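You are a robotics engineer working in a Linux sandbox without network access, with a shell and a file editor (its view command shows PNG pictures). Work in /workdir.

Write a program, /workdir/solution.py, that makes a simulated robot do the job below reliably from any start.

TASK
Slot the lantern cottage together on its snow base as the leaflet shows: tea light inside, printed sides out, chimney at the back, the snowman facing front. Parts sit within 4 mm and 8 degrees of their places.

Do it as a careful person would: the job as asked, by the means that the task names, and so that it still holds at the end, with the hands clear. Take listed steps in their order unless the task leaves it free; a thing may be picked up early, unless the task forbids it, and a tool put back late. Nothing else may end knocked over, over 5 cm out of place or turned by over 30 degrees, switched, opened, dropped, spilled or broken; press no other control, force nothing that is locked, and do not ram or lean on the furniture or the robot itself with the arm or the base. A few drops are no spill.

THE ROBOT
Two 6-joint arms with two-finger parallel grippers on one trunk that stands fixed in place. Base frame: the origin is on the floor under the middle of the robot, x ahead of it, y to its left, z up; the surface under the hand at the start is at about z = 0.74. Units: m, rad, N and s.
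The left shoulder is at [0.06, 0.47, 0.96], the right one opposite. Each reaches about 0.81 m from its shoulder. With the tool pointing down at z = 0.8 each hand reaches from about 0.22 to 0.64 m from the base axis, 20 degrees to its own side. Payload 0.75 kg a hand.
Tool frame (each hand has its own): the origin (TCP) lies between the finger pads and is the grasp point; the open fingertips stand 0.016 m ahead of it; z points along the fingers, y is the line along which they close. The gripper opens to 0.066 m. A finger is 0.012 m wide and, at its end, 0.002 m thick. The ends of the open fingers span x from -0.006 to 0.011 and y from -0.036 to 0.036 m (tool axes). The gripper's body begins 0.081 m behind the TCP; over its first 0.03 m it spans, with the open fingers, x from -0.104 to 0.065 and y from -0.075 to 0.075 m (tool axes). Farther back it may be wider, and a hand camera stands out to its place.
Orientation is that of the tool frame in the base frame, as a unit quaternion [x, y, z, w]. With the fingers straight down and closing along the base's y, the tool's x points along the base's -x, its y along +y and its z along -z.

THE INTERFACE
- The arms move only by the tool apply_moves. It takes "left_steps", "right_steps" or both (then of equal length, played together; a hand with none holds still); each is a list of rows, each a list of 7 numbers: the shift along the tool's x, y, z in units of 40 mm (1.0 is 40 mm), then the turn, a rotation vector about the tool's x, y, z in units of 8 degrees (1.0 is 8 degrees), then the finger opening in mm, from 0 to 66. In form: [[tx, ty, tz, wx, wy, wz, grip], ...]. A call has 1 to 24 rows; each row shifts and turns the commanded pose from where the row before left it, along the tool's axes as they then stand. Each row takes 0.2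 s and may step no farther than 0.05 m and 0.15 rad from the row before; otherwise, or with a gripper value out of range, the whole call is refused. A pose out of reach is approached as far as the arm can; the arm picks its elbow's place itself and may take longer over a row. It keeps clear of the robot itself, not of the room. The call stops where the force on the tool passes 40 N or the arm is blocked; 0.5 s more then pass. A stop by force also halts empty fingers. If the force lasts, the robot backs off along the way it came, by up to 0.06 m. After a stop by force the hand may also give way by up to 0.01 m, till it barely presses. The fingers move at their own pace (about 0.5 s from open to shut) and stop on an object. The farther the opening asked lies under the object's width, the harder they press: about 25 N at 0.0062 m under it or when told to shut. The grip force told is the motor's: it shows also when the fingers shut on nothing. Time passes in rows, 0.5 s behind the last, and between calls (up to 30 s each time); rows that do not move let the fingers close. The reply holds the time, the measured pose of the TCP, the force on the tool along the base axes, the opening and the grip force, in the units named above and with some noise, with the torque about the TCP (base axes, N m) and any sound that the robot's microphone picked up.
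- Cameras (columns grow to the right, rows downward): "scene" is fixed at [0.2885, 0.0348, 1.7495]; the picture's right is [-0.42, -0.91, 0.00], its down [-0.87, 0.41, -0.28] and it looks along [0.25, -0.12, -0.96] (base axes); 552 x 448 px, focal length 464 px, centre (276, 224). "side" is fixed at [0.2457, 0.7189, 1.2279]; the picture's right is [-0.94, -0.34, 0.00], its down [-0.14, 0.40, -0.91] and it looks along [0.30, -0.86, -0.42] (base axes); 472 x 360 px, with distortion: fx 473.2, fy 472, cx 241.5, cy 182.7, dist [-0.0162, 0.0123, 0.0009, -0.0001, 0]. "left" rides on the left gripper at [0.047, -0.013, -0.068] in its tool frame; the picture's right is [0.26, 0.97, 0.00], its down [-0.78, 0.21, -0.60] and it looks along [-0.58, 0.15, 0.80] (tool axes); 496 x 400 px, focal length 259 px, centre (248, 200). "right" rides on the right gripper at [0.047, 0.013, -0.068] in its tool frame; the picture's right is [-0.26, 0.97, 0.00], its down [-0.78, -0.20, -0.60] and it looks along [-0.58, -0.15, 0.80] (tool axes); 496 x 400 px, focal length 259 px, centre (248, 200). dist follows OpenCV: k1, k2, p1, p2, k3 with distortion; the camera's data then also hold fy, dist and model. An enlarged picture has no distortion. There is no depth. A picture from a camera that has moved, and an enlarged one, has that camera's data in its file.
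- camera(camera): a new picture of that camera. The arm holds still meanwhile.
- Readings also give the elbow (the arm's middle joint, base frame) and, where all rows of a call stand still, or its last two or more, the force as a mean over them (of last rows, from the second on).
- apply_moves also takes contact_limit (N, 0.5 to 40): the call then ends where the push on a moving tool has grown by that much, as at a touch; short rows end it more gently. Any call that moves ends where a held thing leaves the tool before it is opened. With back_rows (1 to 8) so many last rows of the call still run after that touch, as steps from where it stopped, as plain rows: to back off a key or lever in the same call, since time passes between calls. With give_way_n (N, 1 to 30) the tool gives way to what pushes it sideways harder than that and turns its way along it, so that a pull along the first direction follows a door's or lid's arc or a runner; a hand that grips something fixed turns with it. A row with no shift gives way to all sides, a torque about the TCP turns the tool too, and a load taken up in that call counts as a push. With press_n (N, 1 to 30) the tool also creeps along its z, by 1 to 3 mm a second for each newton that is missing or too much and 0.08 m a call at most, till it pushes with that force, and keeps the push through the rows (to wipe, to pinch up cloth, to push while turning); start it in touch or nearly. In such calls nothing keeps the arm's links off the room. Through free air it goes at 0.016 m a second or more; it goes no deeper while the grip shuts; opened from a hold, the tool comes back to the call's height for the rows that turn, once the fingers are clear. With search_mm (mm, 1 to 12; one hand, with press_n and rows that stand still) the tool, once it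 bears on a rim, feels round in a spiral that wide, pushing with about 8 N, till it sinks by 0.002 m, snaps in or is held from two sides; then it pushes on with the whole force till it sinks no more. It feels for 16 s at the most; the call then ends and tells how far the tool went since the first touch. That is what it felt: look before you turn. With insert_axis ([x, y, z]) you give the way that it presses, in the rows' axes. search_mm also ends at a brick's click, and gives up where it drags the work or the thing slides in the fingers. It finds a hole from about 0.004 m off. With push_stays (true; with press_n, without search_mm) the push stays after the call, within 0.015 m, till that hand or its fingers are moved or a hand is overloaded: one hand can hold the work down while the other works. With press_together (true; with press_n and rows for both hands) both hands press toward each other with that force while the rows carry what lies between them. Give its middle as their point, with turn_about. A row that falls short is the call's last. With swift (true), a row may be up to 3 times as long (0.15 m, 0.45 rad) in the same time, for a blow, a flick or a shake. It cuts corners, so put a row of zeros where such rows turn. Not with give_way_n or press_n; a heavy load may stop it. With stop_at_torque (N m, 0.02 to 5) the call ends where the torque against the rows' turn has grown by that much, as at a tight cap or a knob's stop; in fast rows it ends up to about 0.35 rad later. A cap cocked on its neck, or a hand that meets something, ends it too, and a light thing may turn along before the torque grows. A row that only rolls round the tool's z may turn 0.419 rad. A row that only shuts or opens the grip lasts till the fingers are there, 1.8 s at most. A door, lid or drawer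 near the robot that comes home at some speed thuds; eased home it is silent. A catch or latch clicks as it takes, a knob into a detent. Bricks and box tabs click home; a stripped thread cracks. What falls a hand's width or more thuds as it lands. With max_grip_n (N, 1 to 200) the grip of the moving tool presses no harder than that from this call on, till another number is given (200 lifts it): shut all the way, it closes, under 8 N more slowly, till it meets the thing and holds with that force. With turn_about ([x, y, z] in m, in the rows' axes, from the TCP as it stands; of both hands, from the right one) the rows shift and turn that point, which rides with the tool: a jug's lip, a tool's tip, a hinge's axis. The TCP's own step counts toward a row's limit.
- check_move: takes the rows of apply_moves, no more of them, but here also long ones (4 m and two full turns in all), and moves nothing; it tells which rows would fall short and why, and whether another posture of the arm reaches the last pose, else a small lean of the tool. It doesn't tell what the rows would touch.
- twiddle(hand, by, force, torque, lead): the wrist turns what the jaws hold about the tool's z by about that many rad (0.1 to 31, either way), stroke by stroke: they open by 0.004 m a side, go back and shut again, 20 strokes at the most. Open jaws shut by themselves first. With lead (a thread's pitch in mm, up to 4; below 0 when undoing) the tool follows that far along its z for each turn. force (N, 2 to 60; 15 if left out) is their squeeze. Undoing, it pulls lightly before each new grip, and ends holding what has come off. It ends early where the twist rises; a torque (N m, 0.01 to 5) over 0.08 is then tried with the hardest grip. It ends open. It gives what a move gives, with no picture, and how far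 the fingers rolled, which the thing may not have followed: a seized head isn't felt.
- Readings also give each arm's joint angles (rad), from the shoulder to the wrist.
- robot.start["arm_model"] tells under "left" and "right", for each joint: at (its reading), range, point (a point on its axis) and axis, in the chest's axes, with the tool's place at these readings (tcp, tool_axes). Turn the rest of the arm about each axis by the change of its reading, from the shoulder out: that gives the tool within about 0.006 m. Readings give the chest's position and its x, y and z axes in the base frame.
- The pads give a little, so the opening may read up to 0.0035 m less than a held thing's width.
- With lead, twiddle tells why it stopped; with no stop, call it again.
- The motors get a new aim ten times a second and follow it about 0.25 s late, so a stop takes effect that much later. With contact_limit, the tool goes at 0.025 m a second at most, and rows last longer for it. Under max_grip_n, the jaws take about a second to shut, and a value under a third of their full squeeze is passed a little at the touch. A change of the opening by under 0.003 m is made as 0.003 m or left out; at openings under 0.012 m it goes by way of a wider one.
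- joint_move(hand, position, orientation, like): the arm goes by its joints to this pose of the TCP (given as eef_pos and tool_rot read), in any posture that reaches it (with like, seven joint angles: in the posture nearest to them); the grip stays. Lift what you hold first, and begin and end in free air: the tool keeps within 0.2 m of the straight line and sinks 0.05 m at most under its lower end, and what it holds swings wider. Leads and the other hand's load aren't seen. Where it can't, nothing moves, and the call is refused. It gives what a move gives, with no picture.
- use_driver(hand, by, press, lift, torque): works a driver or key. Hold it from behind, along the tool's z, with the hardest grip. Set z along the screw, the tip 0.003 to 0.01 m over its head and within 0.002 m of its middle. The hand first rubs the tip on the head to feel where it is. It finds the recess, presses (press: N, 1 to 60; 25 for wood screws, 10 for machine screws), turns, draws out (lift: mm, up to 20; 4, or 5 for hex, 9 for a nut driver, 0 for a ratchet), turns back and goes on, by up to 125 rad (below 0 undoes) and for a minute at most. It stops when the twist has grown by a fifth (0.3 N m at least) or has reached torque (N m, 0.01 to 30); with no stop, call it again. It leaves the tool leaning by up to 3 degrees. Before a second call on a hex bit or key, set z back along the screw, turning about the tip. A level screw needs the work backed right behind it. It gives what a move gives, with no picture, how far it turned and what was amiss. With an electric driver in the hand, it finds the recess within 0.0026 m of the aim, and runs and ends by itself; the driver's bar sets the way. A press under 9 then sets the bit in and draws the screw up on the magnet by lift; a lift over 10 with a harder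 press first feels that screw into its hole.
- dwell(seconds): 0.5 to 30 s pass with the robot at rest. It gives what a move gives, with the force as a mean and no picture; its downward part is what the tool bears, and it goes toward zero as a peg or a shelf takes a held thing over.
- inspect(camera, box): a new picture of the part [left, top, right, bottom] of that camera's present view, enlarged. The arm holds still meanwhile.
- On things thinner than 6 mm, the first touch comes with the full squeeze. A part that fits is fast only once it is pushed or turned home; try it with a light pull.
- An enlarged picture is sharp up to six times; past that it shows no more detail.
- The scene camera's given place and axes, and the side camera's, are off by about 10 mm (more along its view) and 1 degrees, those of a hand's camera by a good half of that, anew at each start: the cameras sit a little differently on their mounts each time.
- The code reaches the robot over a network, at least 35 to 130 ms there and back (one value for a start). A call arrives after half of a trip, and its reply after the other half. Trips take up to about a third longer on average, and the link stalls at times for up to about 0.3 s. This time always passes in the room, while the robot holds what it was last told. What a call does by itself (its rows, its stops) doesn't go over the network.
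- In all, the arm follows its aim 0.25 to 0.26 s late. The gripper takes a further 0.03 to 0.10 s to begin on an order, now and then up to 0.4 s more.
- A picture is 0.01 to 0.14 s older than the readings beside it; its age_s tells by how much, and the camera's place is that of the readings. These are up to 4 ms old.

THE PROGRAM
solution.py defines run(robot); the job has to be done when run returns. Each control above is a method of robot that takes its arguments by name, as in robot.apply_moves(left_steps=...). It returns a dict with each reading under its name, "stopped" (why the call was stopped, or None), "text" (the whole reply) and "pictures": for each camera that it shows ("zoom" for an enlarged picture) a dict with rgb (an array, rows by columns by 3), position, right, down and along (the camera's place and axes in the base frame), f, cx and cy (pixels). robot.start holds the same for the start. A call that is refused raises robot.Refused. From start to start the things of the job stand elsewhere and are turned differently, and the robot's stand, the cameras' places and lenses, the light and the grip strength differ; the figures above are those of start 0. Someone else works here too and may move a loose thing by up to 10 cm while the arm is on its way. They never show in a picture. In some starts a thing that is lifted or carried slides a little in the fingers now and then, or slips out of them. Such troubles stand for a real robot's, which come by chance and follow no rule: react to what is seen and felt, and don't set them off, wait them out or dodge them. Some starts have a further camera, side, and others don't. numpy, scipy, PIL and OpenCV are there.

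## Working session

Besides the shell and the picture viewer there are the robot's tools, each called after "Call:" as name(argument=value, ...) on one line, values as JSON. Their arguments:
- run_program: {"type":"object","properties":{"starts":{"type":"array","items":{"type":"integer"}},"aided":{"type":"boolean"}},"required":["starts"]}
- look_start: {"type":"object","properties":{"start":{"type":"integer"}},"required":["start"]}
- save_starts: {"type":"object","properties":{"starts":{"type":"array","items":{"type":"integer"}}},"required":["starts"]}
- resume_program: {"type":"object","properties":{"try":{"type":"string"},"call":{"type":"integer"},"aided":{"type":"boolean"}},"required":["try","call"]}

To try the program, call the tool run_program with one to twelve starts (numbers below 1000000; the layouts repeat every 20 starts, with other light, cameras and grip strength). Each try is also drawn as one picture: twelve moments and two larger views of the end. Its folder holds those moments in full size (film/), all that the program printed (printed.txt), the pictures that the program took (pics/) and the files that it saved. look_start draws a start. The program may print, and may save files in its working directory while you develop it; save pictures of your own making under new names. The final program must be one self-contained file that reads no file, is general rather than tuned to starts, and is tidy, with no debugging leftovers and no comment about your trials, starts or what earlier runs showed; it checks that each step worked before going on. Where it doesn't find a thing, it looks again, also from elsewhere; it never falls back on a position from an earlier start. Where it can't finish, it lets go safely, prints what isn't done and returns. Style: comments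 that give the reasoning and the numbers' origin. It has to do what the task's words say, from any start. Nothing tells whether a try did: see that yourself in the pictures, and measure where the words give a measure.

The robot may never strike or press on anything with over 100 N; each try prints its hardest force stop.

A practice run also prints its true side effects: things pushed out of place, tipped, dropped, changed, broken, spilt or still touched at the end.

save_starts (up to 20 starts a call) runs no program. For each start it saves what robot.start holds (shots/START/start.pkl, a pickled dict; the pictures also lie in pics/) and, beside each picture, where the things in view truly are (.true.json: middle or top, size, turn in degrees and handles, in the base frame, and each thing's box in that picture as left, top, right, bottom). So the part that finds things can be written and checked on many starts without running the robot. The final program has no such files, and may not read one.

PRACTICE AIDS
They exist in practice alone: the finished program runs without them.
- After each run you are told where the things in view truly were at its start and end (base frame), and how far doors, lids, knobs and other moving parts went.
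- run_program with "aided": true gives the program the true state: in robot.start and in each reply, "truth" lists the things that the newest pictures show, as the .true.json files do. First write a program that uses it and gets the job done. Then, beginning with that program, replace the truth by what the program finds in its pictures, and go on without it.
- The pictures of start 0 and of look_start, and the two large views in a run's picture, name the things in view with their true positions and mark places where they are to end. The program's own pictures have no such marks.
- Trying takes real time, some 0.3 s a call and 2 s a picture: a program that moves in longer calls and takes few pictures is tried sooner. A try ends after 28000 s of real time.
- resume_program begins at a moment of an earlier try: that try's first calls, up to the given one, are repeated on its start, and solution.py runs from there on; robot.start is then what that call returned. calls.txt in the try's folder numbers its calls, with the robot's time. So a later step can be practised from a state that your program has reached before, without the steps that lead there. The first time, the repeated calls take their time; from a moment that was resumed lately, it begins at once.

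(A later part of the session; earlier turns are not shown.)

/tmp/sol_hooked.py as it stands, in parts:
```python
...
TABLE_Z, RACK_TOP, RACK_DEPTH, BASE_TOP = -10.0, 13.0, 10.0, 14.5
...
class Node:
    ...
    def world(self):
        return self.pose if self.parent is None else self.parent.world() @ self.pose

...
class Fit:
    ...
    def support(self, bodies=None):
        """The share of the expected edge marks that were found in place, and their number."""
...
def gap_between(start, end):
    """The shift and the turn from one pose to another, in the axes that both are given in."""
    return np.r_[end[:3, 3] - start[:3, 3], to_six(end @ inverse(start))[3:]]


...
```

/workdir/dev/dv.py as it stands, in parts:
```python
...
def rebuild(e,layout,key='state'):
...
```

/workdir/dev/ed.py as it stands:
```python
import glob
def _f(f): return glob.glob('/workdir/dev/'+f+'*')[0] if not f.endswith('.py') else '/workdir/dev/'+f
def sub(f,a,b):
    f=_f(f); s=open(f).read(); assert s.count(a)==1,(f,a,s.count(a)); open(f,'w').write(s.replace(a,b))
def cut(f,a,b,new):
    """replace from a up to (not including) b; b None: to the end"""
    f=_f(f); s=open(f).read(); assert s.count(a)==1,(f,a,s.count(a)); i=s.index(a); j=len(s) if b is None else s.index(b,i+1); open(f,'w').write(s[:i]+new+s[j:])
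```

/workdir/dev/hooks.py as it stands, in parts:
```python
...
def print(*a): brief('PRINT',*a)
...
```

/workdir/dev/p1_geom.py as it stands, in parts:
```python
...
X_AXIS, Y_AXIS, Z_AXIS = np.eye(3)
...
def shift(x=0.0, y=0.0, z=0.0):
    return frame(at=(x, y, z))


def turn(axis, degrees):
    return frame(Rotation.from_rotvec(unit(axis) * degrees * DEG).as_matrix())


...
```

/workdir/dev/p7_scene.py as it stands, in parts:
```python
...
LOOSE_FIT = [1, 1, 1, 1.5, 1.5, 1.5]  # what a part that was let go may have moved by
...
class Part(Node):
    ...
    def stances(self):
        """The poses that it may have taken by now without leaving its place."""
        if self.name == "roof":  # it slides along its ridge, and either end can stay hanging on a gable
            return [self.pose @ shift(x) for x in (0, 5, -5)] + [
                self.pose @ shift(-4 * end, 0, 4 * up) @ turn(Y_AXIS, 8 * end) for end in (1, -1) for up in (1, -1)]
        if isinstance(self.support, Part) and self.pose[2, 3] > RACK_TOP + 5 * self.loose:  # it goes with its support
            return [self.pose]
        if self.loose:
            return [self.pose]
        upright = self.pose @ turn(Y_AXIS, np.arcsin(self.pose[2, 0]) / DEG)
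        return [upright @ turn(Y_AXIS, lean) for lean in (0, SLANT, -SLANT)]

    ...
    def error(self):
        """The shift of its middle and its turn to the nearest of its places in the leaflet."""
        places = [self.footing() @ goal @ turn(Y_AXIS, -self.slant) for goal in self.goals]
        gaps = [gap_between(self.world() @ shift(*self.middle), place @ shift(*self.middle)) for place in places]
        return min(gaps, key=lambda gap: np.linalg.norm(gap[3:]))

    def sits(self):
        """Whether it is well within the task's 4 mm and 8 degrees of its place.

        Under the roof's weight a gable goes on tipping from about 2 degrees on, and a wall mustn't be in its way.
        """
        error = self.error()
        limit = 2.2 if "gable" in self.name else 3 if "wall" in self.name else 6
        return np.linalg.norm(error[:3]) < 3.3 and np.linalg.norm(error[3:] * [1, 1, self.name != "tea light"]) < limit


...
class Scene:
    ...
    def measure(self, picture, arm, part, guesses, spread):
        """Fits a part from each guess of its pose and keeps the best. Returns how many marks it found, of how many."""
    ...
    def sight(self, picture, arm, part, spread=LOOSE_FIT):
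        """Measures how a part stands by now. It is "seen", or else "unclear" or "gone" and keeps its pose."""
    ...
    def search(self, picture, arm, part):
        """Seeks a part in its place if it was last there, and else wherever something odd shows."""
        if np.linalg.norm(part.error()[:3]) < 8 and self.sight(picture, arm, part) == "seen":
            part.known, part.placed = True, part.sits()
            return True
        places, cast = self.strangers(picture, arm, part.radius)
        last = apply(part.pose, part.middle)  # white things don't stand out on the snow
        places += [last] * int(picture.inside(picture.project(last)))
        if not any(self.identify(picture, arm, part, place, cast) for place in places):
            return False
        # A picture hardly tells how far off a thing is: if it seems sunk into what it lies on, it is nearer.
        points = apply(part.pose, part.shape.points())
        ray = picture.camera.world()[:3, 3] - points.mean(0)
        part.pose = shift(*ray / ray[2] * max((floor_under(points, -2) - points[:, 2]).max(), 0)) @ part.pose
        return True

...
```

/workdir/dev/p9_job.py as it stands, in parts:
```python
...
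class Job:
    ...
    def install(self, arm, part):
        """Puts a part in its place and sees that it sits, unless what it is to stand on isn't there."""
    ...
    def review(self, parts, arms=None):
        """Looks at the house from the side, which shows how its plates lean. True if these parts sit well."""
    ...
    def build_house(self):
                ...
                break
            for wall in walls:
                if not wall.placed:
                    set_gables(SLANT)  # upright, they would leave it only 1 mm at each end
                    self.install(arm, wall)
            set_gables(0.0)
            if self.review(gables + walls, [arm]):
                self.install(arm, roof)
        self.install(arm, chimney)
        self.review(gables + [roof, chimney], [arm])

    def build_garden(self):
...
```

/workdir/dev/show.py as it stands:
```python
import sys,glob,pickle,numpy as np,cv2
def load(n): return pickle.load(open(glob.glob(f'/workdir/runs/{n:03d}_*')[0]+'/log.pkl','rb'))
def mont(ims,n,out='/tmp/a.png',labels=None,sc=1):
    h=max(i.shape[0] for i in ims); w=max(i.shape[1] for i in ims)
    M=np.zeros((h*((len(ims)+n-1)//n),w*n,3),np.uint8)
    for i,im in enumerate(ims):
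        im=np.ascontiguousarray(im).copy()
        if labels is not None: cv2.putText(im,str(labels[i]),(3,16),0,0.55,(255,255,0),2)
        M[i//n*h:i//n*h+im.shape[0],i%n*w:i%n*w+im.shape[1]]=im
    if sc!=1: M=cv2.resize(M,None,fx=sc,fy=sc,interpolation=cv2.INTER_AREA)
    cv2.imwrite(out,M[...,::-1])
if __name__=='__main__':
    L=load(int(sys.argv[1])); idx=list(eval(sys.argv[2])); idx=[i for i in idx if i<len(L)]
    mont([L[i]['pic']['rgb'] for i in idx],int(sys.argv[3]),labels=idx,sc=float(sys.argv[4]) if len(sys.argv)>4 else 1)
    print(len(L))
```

```bash
cd /workdir && cat > /tmp/e.py <<'EOF'
exec(open('/workdir/dev/ed.py').read())
cut('p7','        if self.name == "roof":  # it slides','        upright =','''        if self.name == "roof":  # it slides along its ridge, and either end can stay hanging on a gable
            hung = [self.nearest_seat() @ shift(-4 * end, 0, 4 * abs(end)) @ turn(Y_AXIS, 8 * end)
                    for end in (1, 0, -1) if self.is_near()]
            return [self.pose @ shift(x) for x in (0, 5, -5)] + hung
        if self.loose or isinstance(self.support, Part) and self.pose[2, 3] > RACK_TOP:  # a fir's foot holds its top
            return [self.pose]
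''')
sub('p7','''    def sits(self):
''','''    def is_near(self):
        """Whether it is at its place, if perhaps not down in it."""
        return np.linalg.norm(self.error()[:3]) < 15

    def nearest_seat(self):
        """Its place on its support as that stands now, turned most like itself."""
        return min((self.support.world() @ goal for goal in self.goals),
                   key=lambda seat: np.linalg.norm(gap_between(self.world(), seat)[3:]))

    def sits(self):
''')
cut('p7','        if np.linalg.norm(part.error()[:3]) < 8 and','        places, cast = self.strangers','''        if part.is_near():
            if isinstance(part.support, Part):  # it goes where that goes
                self.sight(picture, arm, part.support)
                part.support.placed = part.support.sits()
            for pose in (part.pose, part.nearest_seat()):
                part.pose = pose
                if self.sight(picture, arm, part) == "seen":
                    part.known, part.placed = True, part.sits()
                    return True
''')
sub('p9','''        self.install(arm, chimney)
        self.review(gables + [roof, chimney], [arm])
''','''        if roof.placed and self.review(gables + [roof], [arm]):  # its tilt shows best from the side
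            self.install(arm, chimney)
            self.review(gables + [roof, chimney], [arm])
''')
EOF
python3 /tmp/e.py; awk 'length>120' dev/p[1-9]*.py; cat > /tmp/t.py <<'EOF'
exec(open('/workdir/dev/dv.py').read())
for d in sorted(glob.glob('/workdir/runs/03[89]_*')):
    L=pickle.load(open(d+'/log.pkl','rb')); out=[]
    for i,e in enumerate(L):
        st=e['after']['parts']['roof']
        if st[1] is not None or st[0][2,3]<50: continue
        m=e.get('measure')
        if not m or m['part'] not in('roof','chimney','fence'): continue
        if m['part']=='chimney' and e['after']['parts']['chimney'][1] is not None: continue
        if m['part']=='fence' and not e['after']['parts']['fence'][3]: continue
        sc,arm,pic=rebuild(e,0,'after'); R=sc.parts['roof']
        if m['part']=='chimney' and not sc.parts['chimney'].is_near(): continue
        e0=R.error(); R.pose=R.nearest_seat(); f,x=sc.measure(pic,arm,R,R.stances(),LOOSE_FIT); e1=R.error()
        out.append(f'{i}:{f}/{x} {e1[0]:.1f},{e1[2]:.1f},{e1[4]:.1f}'+('' if R.sits() else '!!!'))
    print(d[-9:],' | '.join(out),flush=True); del L
EOF
OMP_NUM_THREADS=1 timeout 570 python3 /tmp/t.py
```

```text
start1002 54:54/58 1.4,0.2,0.5 | 58:4/4 -0.0,0.0,-0.0 | 61:23/27 1.4,-0.2,1.3 | 63:137/181 1.7,-0.8,0.1 | 111:159/168 1.0,-1.9,0.3 | 112:44/56 1.1,-0.8,0.6 | 118:164/176 1.3,-1.8,0.4 | 119:46/61 1.2,-1.0,0.6
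start1004 53:59/62 -0.2,-0.3,0.1 | 57:65/76 -0.3,-0.2,0.2 | 60:60/63 -0.1,-0.2,0.2 | 62:131/168 -0.2,-0.6,0.1 | 110:159/190 -0.8,-1.8,-0.1 | 111:54/68 -0.3,-0.5,-0.3 | 117:162/189 -0.6,-1.1,-0.2 | 118:57/71 -0.1,-1.0,-0.1
start1007 55:70/79 0.4,-0.6,-0.0 | 59:54/68 0.4,-0.7,0.4 | 62:57/64 0.6,-0.7,-0.0 | 64:129/153 0.6,-0.9,0.2 | 112:148/181 -0.1,-1.9,0.1 | 113:46/59 0.3,-0.4,0.3 | 119:145/172 0.4,-1.4,-0.0 | 120:45/56 0.1,-0.4,0.2
start1009 49:72/75 -0.2,-0.4,0.0 | 53:67/69 -0.2,-0.5,0.1 | 56:57/59 0.1,-0.1,0.2 | 58:134/160 0.1,-0.8,0.1 | 106:147/172 0.1,-1.6,0.1 | 107:52/62 0.1,-0.6,-0.1 | 113:151/177 0.4,-1.7,0.1 | 114:50/60 0.2,-0.4,0.2
start1010 63:54/62 0.4,-0.1,0.3 | 67:62/68 0.3,-0.2,0.2 | 70:55/56 0.7,0.1,0.3 | 72:116/141 0.3,-0.9,0.1 | 120:144/177 0.3,-1.1,-0.0 | 121:57/65 0.3,-0.6,0.0 | 127:151/180 0.6,-1.4,0.2 | 128:49/63 0.5,-0.9,0.1
start1011 50:56/67 0.9,-0.1,0.4 | 54:35/41 0.7,-0.2,0.5 | 57:27/32 1.2,-0.2,0.9 | 59:119/171 2.3,-0.1,-0.8 | 61:126/142 1.6,-2.0,0.1 | 62:78/86 1.9,-1.0,-0.0 | 71:72/76 2.9,0.8,0.5 | 80:74/82 2.3,0.4,1.6 | 91:55/67 0.8,0.0,0.2 | 95:78/81 1.1,-0.0,0.4 | 98:53/61 1.9,0.4,0.5 | 100:132/162 2.0,-1.1,0.3 | 150:157/185 1.2,-1.5,0.4 | 151:44/59 1.1,-0.4,0.7 | 157:160/177 1.6,-1.7,0.5 | 158:43/64 1.1,-0.4,0.9
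start1013 56:62/65 0.2,-0.3,0.2 | 60:74/85 0.0,-0.3,0.3 | 63:57/60 -0.2,-0.3,0.3 | 65:156/180 -0.0,-1.0,0.0 | 116:174/194 -0.3,-1.3,-0.1 | 117:51/68 -0.3,-0.6,-0.1 | 123:169/188 -0.2,-1.3,-0.2 | 124:54/66 -0.3,-0.6,-0.1
start1016 56:47/56 1.5,-4.5,-5.9!!! | 60:42/58 4.6,-0.5,-0.6!!! | 69:77/81 4.4,-0.6,-0.0!!! | 86:57/57 0.4,-0.2,0.4 | 90:63/70 0.5,0.0,0.3 | 93:53/57 0.3,-0.1,0.3 | 95:146/168 0.1,-1.0,-0.0 | 145:155/184 0.4,-1.6,0.2 | 146:52/70 0.3,-0.5,0.3 | 152:152/180 0.6,-1.5,0.2 | 153:42/65 0.3,-0.6,0.2
start1017 55:78/81 0.6,-0.6,-0.2 | 59:55/73 0.6,-0.2,0.7 | 62:67/76 0.6,-0.8,-0.4 | 64:128/150 0.6,-1.2,0.3 | 112:152/186 0.7,-1.5,0.3 | 113:47/67 0.6,-0.5,0.5 | 119:172/195 0.8,-1.3,-0.1 | 120:56/71 0.6,-0.4,0.3
start1018 54:63/66 0.4,-0.1,0.2 | 58:14/15 0.3,-0.0,0.3 | 61:28/37 0.7,-0.2,0.4 | 63:136/166 1.4,-0.7,0.1 | 65:147/161 1.3,-1.2,-0.1 | 66:60/67 1.4,-0.9,0.2 | 75:70/80 1.4,0.4,0.3 | 78:58/59 1.2,0.2,0.4 | 80:140/175 1.4,-0.9,0.1 | 128:158/174 0.8,-1.8,0.4 | 129:43/57 0.8,-0.7,0.5 | 135:172/182 1.3,-1.5,-0.0 | 136:54/62 1.7,-1.0,-1.7
start1019 48:79/93 1.6,-0.9,0.3 | 52:57/74 1.6,-0.8,0.6 | 55:58/66 1.7,-0.9,0.3 | 57:123/146 1.8,-1.2,0.4 | 105:147/168 1.7,-1.5,0.3 | 106:49/60 1.4,-0.8,0.8 | 112:153/173 1.4,-1.4,0.3 | 113:45/54 1.1,-0.8,0.6
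start1022 59:62/67 0.7,0.0,0.4 | 63:12/15 0.6,-0.1,0.6 | 66:29/34 2.3,-0.0,-2.4 | 68:129/176 1.3,-0.2,0.1 | 70:150/175 1.3,-1.1,0.1 | 71:54/62 1.0,-0.5,0.4 | 80:74/82 1.2,0.4,0.4 | 83:57/61 1.8,0.4,0.7 | 85:141/178 1.7,-0.5,0.1 | 133:157/192 1.1,-1.9,0.4 | 134:54/72 0.9,-0.6,0.7 | 140:155/189 1.4,-2.3,0.4 | 141:47/64 1.0,-0.4,0.8
start1020 53:64/68 1.3,0.3,0.4 | 57:80/85 1.3,0.2,0.5 | 60:53/60 1.3,0.3,0.6 | 62:105/182 1.3,-0.7,0.3 | 63:30/68 1.1,-0.4,1.0 | 113:144/175 1.1,-2.0,0.1 | 114:44/65 1.0,-0.8,0.3 | 120:151/178 1.3,-1.2,-0.4 | 121:53/66 0.8,-0.6,0.1
start1021 48:50/52 1.5,0.2,0.8 | 52:66/78 1.3,0.4,0.5 | 55:51/59 1.9,0.5,0.6 | 57:154/173 1.6,-0.9,0.2 | 58:40/69 1.3,-0.3,0.9 | 106:171/187 1.0,-1.6,0.3 | 107:49/62 1.0,-0.8,0.4 | 113:168/182 1.2,-1.8,0.3 | 114:49/63 1.2,-0.8,0.5
start1023 53:60/77 0.4,-0.8,0.4 | 57:50/59 0.6,-0.7,0.4 | 60:54/60 0.6,-0.5,0.3 | 62:135/161 0.7,-1.0,0.2 | 63:37/63 0.6,-0.6,0.4
start1024 56:60/68 0.0,-0.2,0.1 | 60:68/77 -0.1,-0.3,0.2 | 63:57/64 -0.1,-0.1,0.3 | 65:137/179 0.0,-0.9,0.1 | 66:39/68 -0.1,-0.6,-0.1 | 131:174/192 -0.3,-1.6,-0.1 | 132:57/69 -0.2,-0.6,-0.0 | 138:181/196 0.1,-1.5,-0.1 | 139:53/63 -0.1,-0.6,-0.0
start1025 48:62/66 0.1,-0.3,0.1 | 52:73/78 0.2,-0.2,0.2 | 55:59/62 0.7,0.0,0.2 | 57:153/186 0.6,-0.9,-0.1 | 58:43/69 0.6,-0.4,0.3 | 106:131/160 0.5,-1.4,0.1 | 107:43/52 0.6,-0.5,0.2 | 113:126/158 -0.3,-0.7,0.1 | 114:43/52 0.6,-0.8,0.2
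start1026 56:62/70 0.2,-0.3,0.2 | 60:85/91 0.2,-0.4,0.2 | 63:61/64 0.3,-0.1,0.4 | 65:128/162 0.2,-1.0,0.0 | 66:44/69 -1.2,-3.3,5.4!!! | 116:156/184 0.2,-1.4,0.0 | 117:54/70 0.1,-0.6,0.1 | 123:147/180 0.5,-1.3,0.1 | 124:50/66 0.3,-0.6,0.2
start1028 52:60/62 -1.0,-0.7,-0.2 | 56:63/69 -1.2,-0.5,-0.1 | 59:53/58 -1.1,-0.4,-0.1 | 61:140/173 -0.7,-0.8,-0.0 | 62:39/65 -0.9,-0.4,-0.5 | 110:158/183 -1.0,-1.2,-0.3 | 111:53/71 -1.0,-0.4,-0.6 | 117:165/181 -0.9,-1.3,-0.4 | 118:48/61 -1.0,-0.4,-0.4
start1030 50:61/65 -0.5,-0.5,0.0 | 54:76/80 -0.6,-0.6,0.1 | 57:60/63 0.1,-0.1,0.3 | 59:153/173 -0.3,-1.0,-0.2 | 60:34/57 -0.4,-0.1,-0.2 | 108:169/189 -0.3,-1.4,-0.2 | 109:61/68 -0.3,-0.5,-0.1 | 115:176/207 -0.3,-1.4,-0.2 | 116:64/65 -0.2,-0.7,-0.1
start1031 62:66/72 1.4,0.3,0.9 | 66:45/57 1.2,0.1,0.8 | 69:34/47 0.7,0.3,0.4 | 72:29/37 0.8,-0.0,0.7 | 74:129/158 1.1,-0.6,0.1 | 75:30/59 0.6,-0.2,0.5 | 125:161/196 0.5,-1.7,0.2 | 126:51/69 0.6,-0.7,0.2 | 132:169/201 0.7,-1.4,0.2 | 133:51/73 0.8,-0.8,0.3
start1036 50:77/83 0.9,-0.6,-0.1 | 54:62/77 1.1,-0.6,0.4 | 57:72/85 0.6,-0.8,-0.4 | 59:134/158 0.7,-1.0,0.3 | 60:37/61 0.6,-0.6,0.5 | 112:146/160 0.8,-1.4,0.2 | 113:48/57 0.6,-0.6,0.3 | 119:148/161 1.1,-1.1,0.2 | 120:47/57 0.8,-0.7,0.6
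start1038 58:60/60 1.2,-0.1,0.8 | 62:8/8 -0.0,0.1,-0.0 | 65:35/39 2.8,-0.1,-1.9 | 67:134/159 2.0,-0.6,0.1 | 68:43/64 1.3,-0.5,0.8 | 116:172/188 1.4,-1.6,0.3 | 117:63/70 1.3,-0.9,0.6 | 123:167/181 2.2,-1.4,-0.2 | 124:65/72 1.3,-0.7,0.6
start1042 59:75/79 0.4,-0.2,0.1 | 63:8/8 -0.0,-0.1,-0.0 | 66:34/42 0.1,-0.3,-0.2 | 68:157/192 0.8,-0.7,-0.3 | 69:43/67 0.5,-0.4,0.1 | 117:155/179 0.4,-1.1,0.0 | 118:52/67 0.3,-0.3,0.3 | 124:148/176 0.4,-1.2,0.0 | 125:41/54 0.1,-0.3,0.1
```

```bash
cd /workdir; ls dev; cat dev/hooks.py; cat dev/mk.sh dev/final.sh
```

```text
P.pkl
P2.pkl
P3.pkl
bias.py
cmp.py
dep2.py
depths.py
dv.py
e1.py
e2.py
e3.py
e4.py
e5.py
ed.py
final.sh
held.py
hooks.py
ids.py
lib0.py
lifts.py
mk.sh
mock.py
mont.py
off.py
old_p3.py
ov.py
p1_geom.py
p2_shape.py
p3_model.py
p4_vision.py
p5_link.py
p6_arm.py
p7_scene.py
p8_skills.py
p9_job.py
plot.py
pm.py
probe.py
probe2007.py
probe_base.py
reg.py
regs.py
resume_hook.py
revs.py
seats.py
show.py
slips.py
tru.py
x1.py
x2.py
x3.py
x4.py
x5.py
x6.py

# ===== development hooks =====
import pickle, copy, traceback, time, os, builtins
np.set_printoptions(precision=1,suppress=True,linewidth=200)
TIMES={}; LOG=[]; CALLS=[0]; NOW=[0]; TR=[]; BRIEF=[]; JOB=[None]; TRUTH=[None]
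def tr(*a): TR.append(' '.join(map(str,a)))
def brief(*a): tr('***',*a); BRIEF.append(f'c{CALLS[0]} '+' '.join(map(str,a)))
def _overlay(pic,fit):
    im=np.ascontiguousarray(pic.rgb).copy()
    for m in fit.matches:
        if 1:
            uv=pic.traced(*m[:3])[1]; miss=fit.misses(*m[:4])[2]
            for u,e,s in zip(uv,miss,m[4]):
                cv2.circle(im,tuple(np.rint(u).astype(int)),1,(0,255,0) if abs(e)<1.5 and s>.25 else (255,0,255),-1)
    return im
def _state(scene):
    return dict(reck=copy.deepcopy(scene.reckoner.__dict__),base=scene.base.pose.copy(),
      parts={n:(p.pose.copy(),p.parent.name if p.parent else None,p.known,p.placed,p.spread.copy()) for n,p in scene.parts.items()},
      arms={a.side:dict(joints=a.joints.copy(),hand=a.hand.pose.copy(),mount=a.camera.pose.copy(),opening=a.opening,aim=a.aim.copy(),sag=a.sag.copy(),grip=a.grip,reading=a.reading.copy()) for a in scene.rig.arms})
_Fit=Fit; LAST=[None]
class Fit(_Fit):
    def __init__(s,*a,**k): _Fit.__init__(s,*a,**k); LAST[0]=s
def _log(scene,arm,picture,st,im,**k):
    LOG.append(dict(side=arm.side,pic=dict(rgb=picture.rgb,f=picture.f,cx=picture.centre[0]+.5,cy=picture.centre[1]+.5),state=st,after=_state(scene),overlay=im,call=CALLS[0],truth=TRUTH[0],home=JOB[0].rig.home if JOB[0] else None,**k)); return len(LOG)-1
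_reg=Scene.register
def _register(self,arm,picture,unsure=(),tries=2):
    st=_state(self); before=arm.hand.pose.copy(); ok=_reg(self,arm,picture,unsure,tries); f=LAST[0]
    i=_log(self,arm,picture,st,_overlay(picture,f),ok=ok,blunt=[n for n,p in self.parts.items() if p in unsure])
    fx=[b for b in self.things() if not b.rides_on(arm.hand)]
    tr(f'  #{i} c{CALLS[0]} {arm.side[0]} z{picture.f/259.2:.1f}','ok' if ok else 'FAIL','%.2f/%d'%f.support(fx),'dh',to_six(inverse(before)@arm.hand.pose))
    if not ok and tries>1: brief('regfail',i)
    return ok
Scene.register=_register
_meas=Scene.measure
def _measure(self,picture,arm,part,guesses,spread):
    if LOG[-1]['pic']['rgb'] is not picture.rgb:
        i=_log(self,arm,picture,_state(self),np.ascontiguousarray(picture.rgb).copy()); tr(f'  #{i} c{CALLS[0]} {arm.side[0]} z{picture.f/259.2:.1f}')
    elif not TR[-1].startswith('  #'): tr('  #')
    before=part.pose.copy(); r=_meas(self,picture,arm,part,guesses,spread); e=LOG[-1]
    e['measure']=dict(part=part.name,guesses=guesses,spread=spread); e['after']=_state(self)
    for b,pl,w,s in picture.marks(self.bodies(arm)):
        if b is part:
            _,uv,nm=picture.traced(b,pl,w); off,sc=picture.seek(uv,nm,s,3)
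            for u,o,q in zip(uv,off,sc): cv2.circle(e['overlay'],tuple(np.rint(u).astype(int)),1,(0,255,255) if abs(o)<1.5 and q>.25 else (255,128,0),-1)
    TR[-1]+=' | '+part.name+' %.2f/%d '%(r[0]/max(r[1],1),r[0])+('' if r[0] else f'(of {r[1]}) ')+str(to_six(inverse(before)@part.pose))
    return r
Scene.measure=_measure
_search=Scene.search
def _search2(self,picture,arm,part):
    st=_state(self); r=_search(self,picture,arm,part); im=np.ascontiguousarray(picture.rgb).copy()
    if r:
        for b,pl,w,s in picture.marks(self.bodies(arm)):
            if b is part:
                for u in picture.traced(b,pl,w)[1]: cv2.circle(im,tuple(np.rint(u).astype(int)),1,(255,255,0),-1)
    i=_log(self,arm,picture,st,im); tr(f'  #{i} c{CALLS[0]} search',part.name,r,apply(part.pose,part.middle),part.pose[:3,2].round(2).tolist(),round(heading(part.pose[:3,0]))); return r
Scene.search=_search2
def _trace(cls,name,show=lambda s,a,r:'',before=None):
    old=getattr(cls,name)
    def new(self,*a,**k):
        if before: tr(f'{name} c{CALLS[0]} t{NOW[0]:.0f}',before(self,a))
        try: r=old(self,*a,**k)
        except Trouble as e:
            if not hasattr(e,'told'): e.told=1; brief(name,'TROUBLE',e)
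            raise
        if show: tr(f'  {name} c{CALLS[0]}',show(self,a,r))
        return r
    setattr(cls,name,new)
_upd=Arm.update
def _upd2(s,r): _upd(s,r); s.force=np.array(r[s.side+'_contact_force']); s.ff=r[s.side+'_finger_force']
Arm.update=_upd2
_settle=Arm.settle
def _settle2(s,point,place,*a,**k):
    ms=[]; f=s.aim_at
    def g(*x,**y): f(*x,**y); ms.append(place-apply(s.hand.pose,point))
    s.aim_at=g
    try: r=_settle(s,point,place,*a,**k)
    finally: del s.aim_at
    tr(f'  settle c{CALLS[0]}',r,*ms); return r
Arm.settle=_settle2
_trace(Arm,'sink',lambda s,a,r:f'{a[1]:.1f} -> {apply(s.hand.pose,a[0])} F {s.force}')
_trace(Arm,'dip',lambda s,a,r:f'{a[1]:.1f} -> {apply(s.hand.pose,a[0])} F {s.force}')
_trace(Arm,'set_grip',lambda s,a,r:f'{s.side[0]} {a[0]} -> {s.opening:.1f} ff {s.ff}')
_trace(Hands,'travel',lambda s,a,r:f'{a[0].side[0]} to {a[1][:3,3]} err {gap_between(a[1],a[0].hand.pose)} t{NOW[0]:.0f}')
_trace(Hands,'grasp',None,lambda s,a:a[1].name+' lean %.0f'%(np.arccos(-(a[1].world()@a[2])[2,2])/DEG))
_trace(Hands,'seat',None,lambda s,a:a[1].name+f' {a[2].world()[:3,3]}')
_trace(Hands,'set_down',None,lambda s,a:a[1].name+f' {a[2][:3,3]}')
_trace(Hands,'let_go',None,lambda s,a:f'err {a[1].error()}')
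_trace(Hands,'feel_depth',lambda s,a,r:f'{a[1].pose[:3,3]}',lambda s,a:f'{a[1].pose[:3,3]}')
_trace(Hands,'find',None,lambda s,a:a[0].name)
_trace(Hands,'slide',lambda s,a,r:f'board {to_six(s.rig.reckoner.board)}',lambda s,a:f'{to_six(a[0])}')
_trace(Scene,'calibrate',lambda s,a,r:f'{r} {a[0].camera.pose[:3,3]}')
_trace(Part,'sits',lambda s,a,r:f'{s.name} {r} {s.error()}')
_trace(Job,'review',lambda s,a,r:f'{r}',lambda s,a:'')
_trace(Hands,'recover',None,lambda s,a:f'{a[0].name} lost={a[1]}')
_draw=Hands.draw_out; PROVOKED=set()
def _draw2(s,arm,part):
    line=arm.line; start=arm.hand.pose.copy(); n=[0]; strive=arm.strive
    provoke=PROVOKE and int(s.rig.robot.start['left_eef_pos'][0]*1e4)%2==0 and part.name in('snowman','fence') and part.name not in PROVOKED
    def line2(goal,*a,**k):
        n[0]+=1
        if provoke and n[0]==1: PROVOKED.add(part.name); p=part.world()[:3,3]; sg=1 if part.name=='fence' else -1; tilt=shift(*p)@turn(Y_AXIS,7*sg)@shift(*-p); a=line(tilt@start,3); return a+line(shift(z=30)@tilt@start,8,a[-1])[1:]
        return line(goal,*a,**k)
    def strive2(path):
        strive(path); tr(f'  draw c{CALLS[0]}',gap_between(start,arm.hand.pose),arm.force,'ff',arm.ff)
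    arm.line=line2; arm.strive=strive2
    try: r=_draw(s,arm,part)
    finally: del arm.line,arm.strive
    if n[0]>1 or provoke: brief('DRAW',part.name,n[0],r,provoke)
    return r
Hands.draw_out=_draw2
PROVOKE=False
_build=Job.build
def _build2(s):
    try: _build(s)
    except Exception: tr(traceback.format_exc()); raise
Job.build=_build2
_trace(Job,'locate_board',lambda s,a,r:f'{to_six(s.rig.reckoner.board)}')
_snap=Scene.snap
def _snap2(self,arm,*a,**k):
    p=_snap(self,arm,*a,**k); return p
def print(*a): brief('PRINT',*a)
_init=Job.__init__
def _init2(s,*a): _init(s,*a); JOB[0]=s
Job.__init__=_init2
class Counted:
    def __init__(s,robot): s._r=robot; s.start=robot.start; s.Refused=robot.Refused
    def __getattr__(s,n):
        f=getattr(s._r,n)
        def g(**k):
            CALLS[0]+=1; t=time.time(); r=f(**k); TIMES[n]=TIMES.get(n,0)+time.time()-t; NOW[0]=r.get('t',NOW[0])
            if NOW[0]>1150 and n=='camera': raise RuntimeError('time cap')
            if r.get('truth'): TRUTH[0]=r['truth']
            if r.get('stopped'): brief('STOPPED',r['stopped'])
            snd=[l for l in r['text'].split('\n') if 'sound' in l.lower() or 'heard' in l.lower()]
            if snd: brief('SOUND',snd)
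            return r
        return g
_run=run
def run(robot):
    t=time.time(); t0=time.process_time()
    try: _run(Counted(robot))
    except Exception as e:
        tr(traceback.format_exc()); brief('EXC',repr(e))
        try:
            for c in ('left','right','scene'): robot.camera(camera=c)
        except Exception: pass
    pickle.dump(LOG,open('log.pkl','wb')); open('trace.txt','w').write('\n'.join(TR)+'\n')
    builtins.print('; '.join(BRIEF)[-700:])
    builtins.print({k:int(v) for k,v in TIMES.items()},'placed',sum(p.placed for p in JOB[0].parts.values()),'real',int(time.time()-t),'cpu',int(time.process_time()-t0),'sim',int(NOW[0]),'calls',CALLS[0],'pics',len(LOG))
#!/bin/bash
cd /workdir; cat dev/p[1-8]_*.py ${1:-dev/p9_job.py} dev/hooks.py > solution.py; python3 -c "import solution"
#!/bin/bash
cd /workdir; cat dev/p[1-9]_*.py > solution.py; python3 -c "import solution"
```

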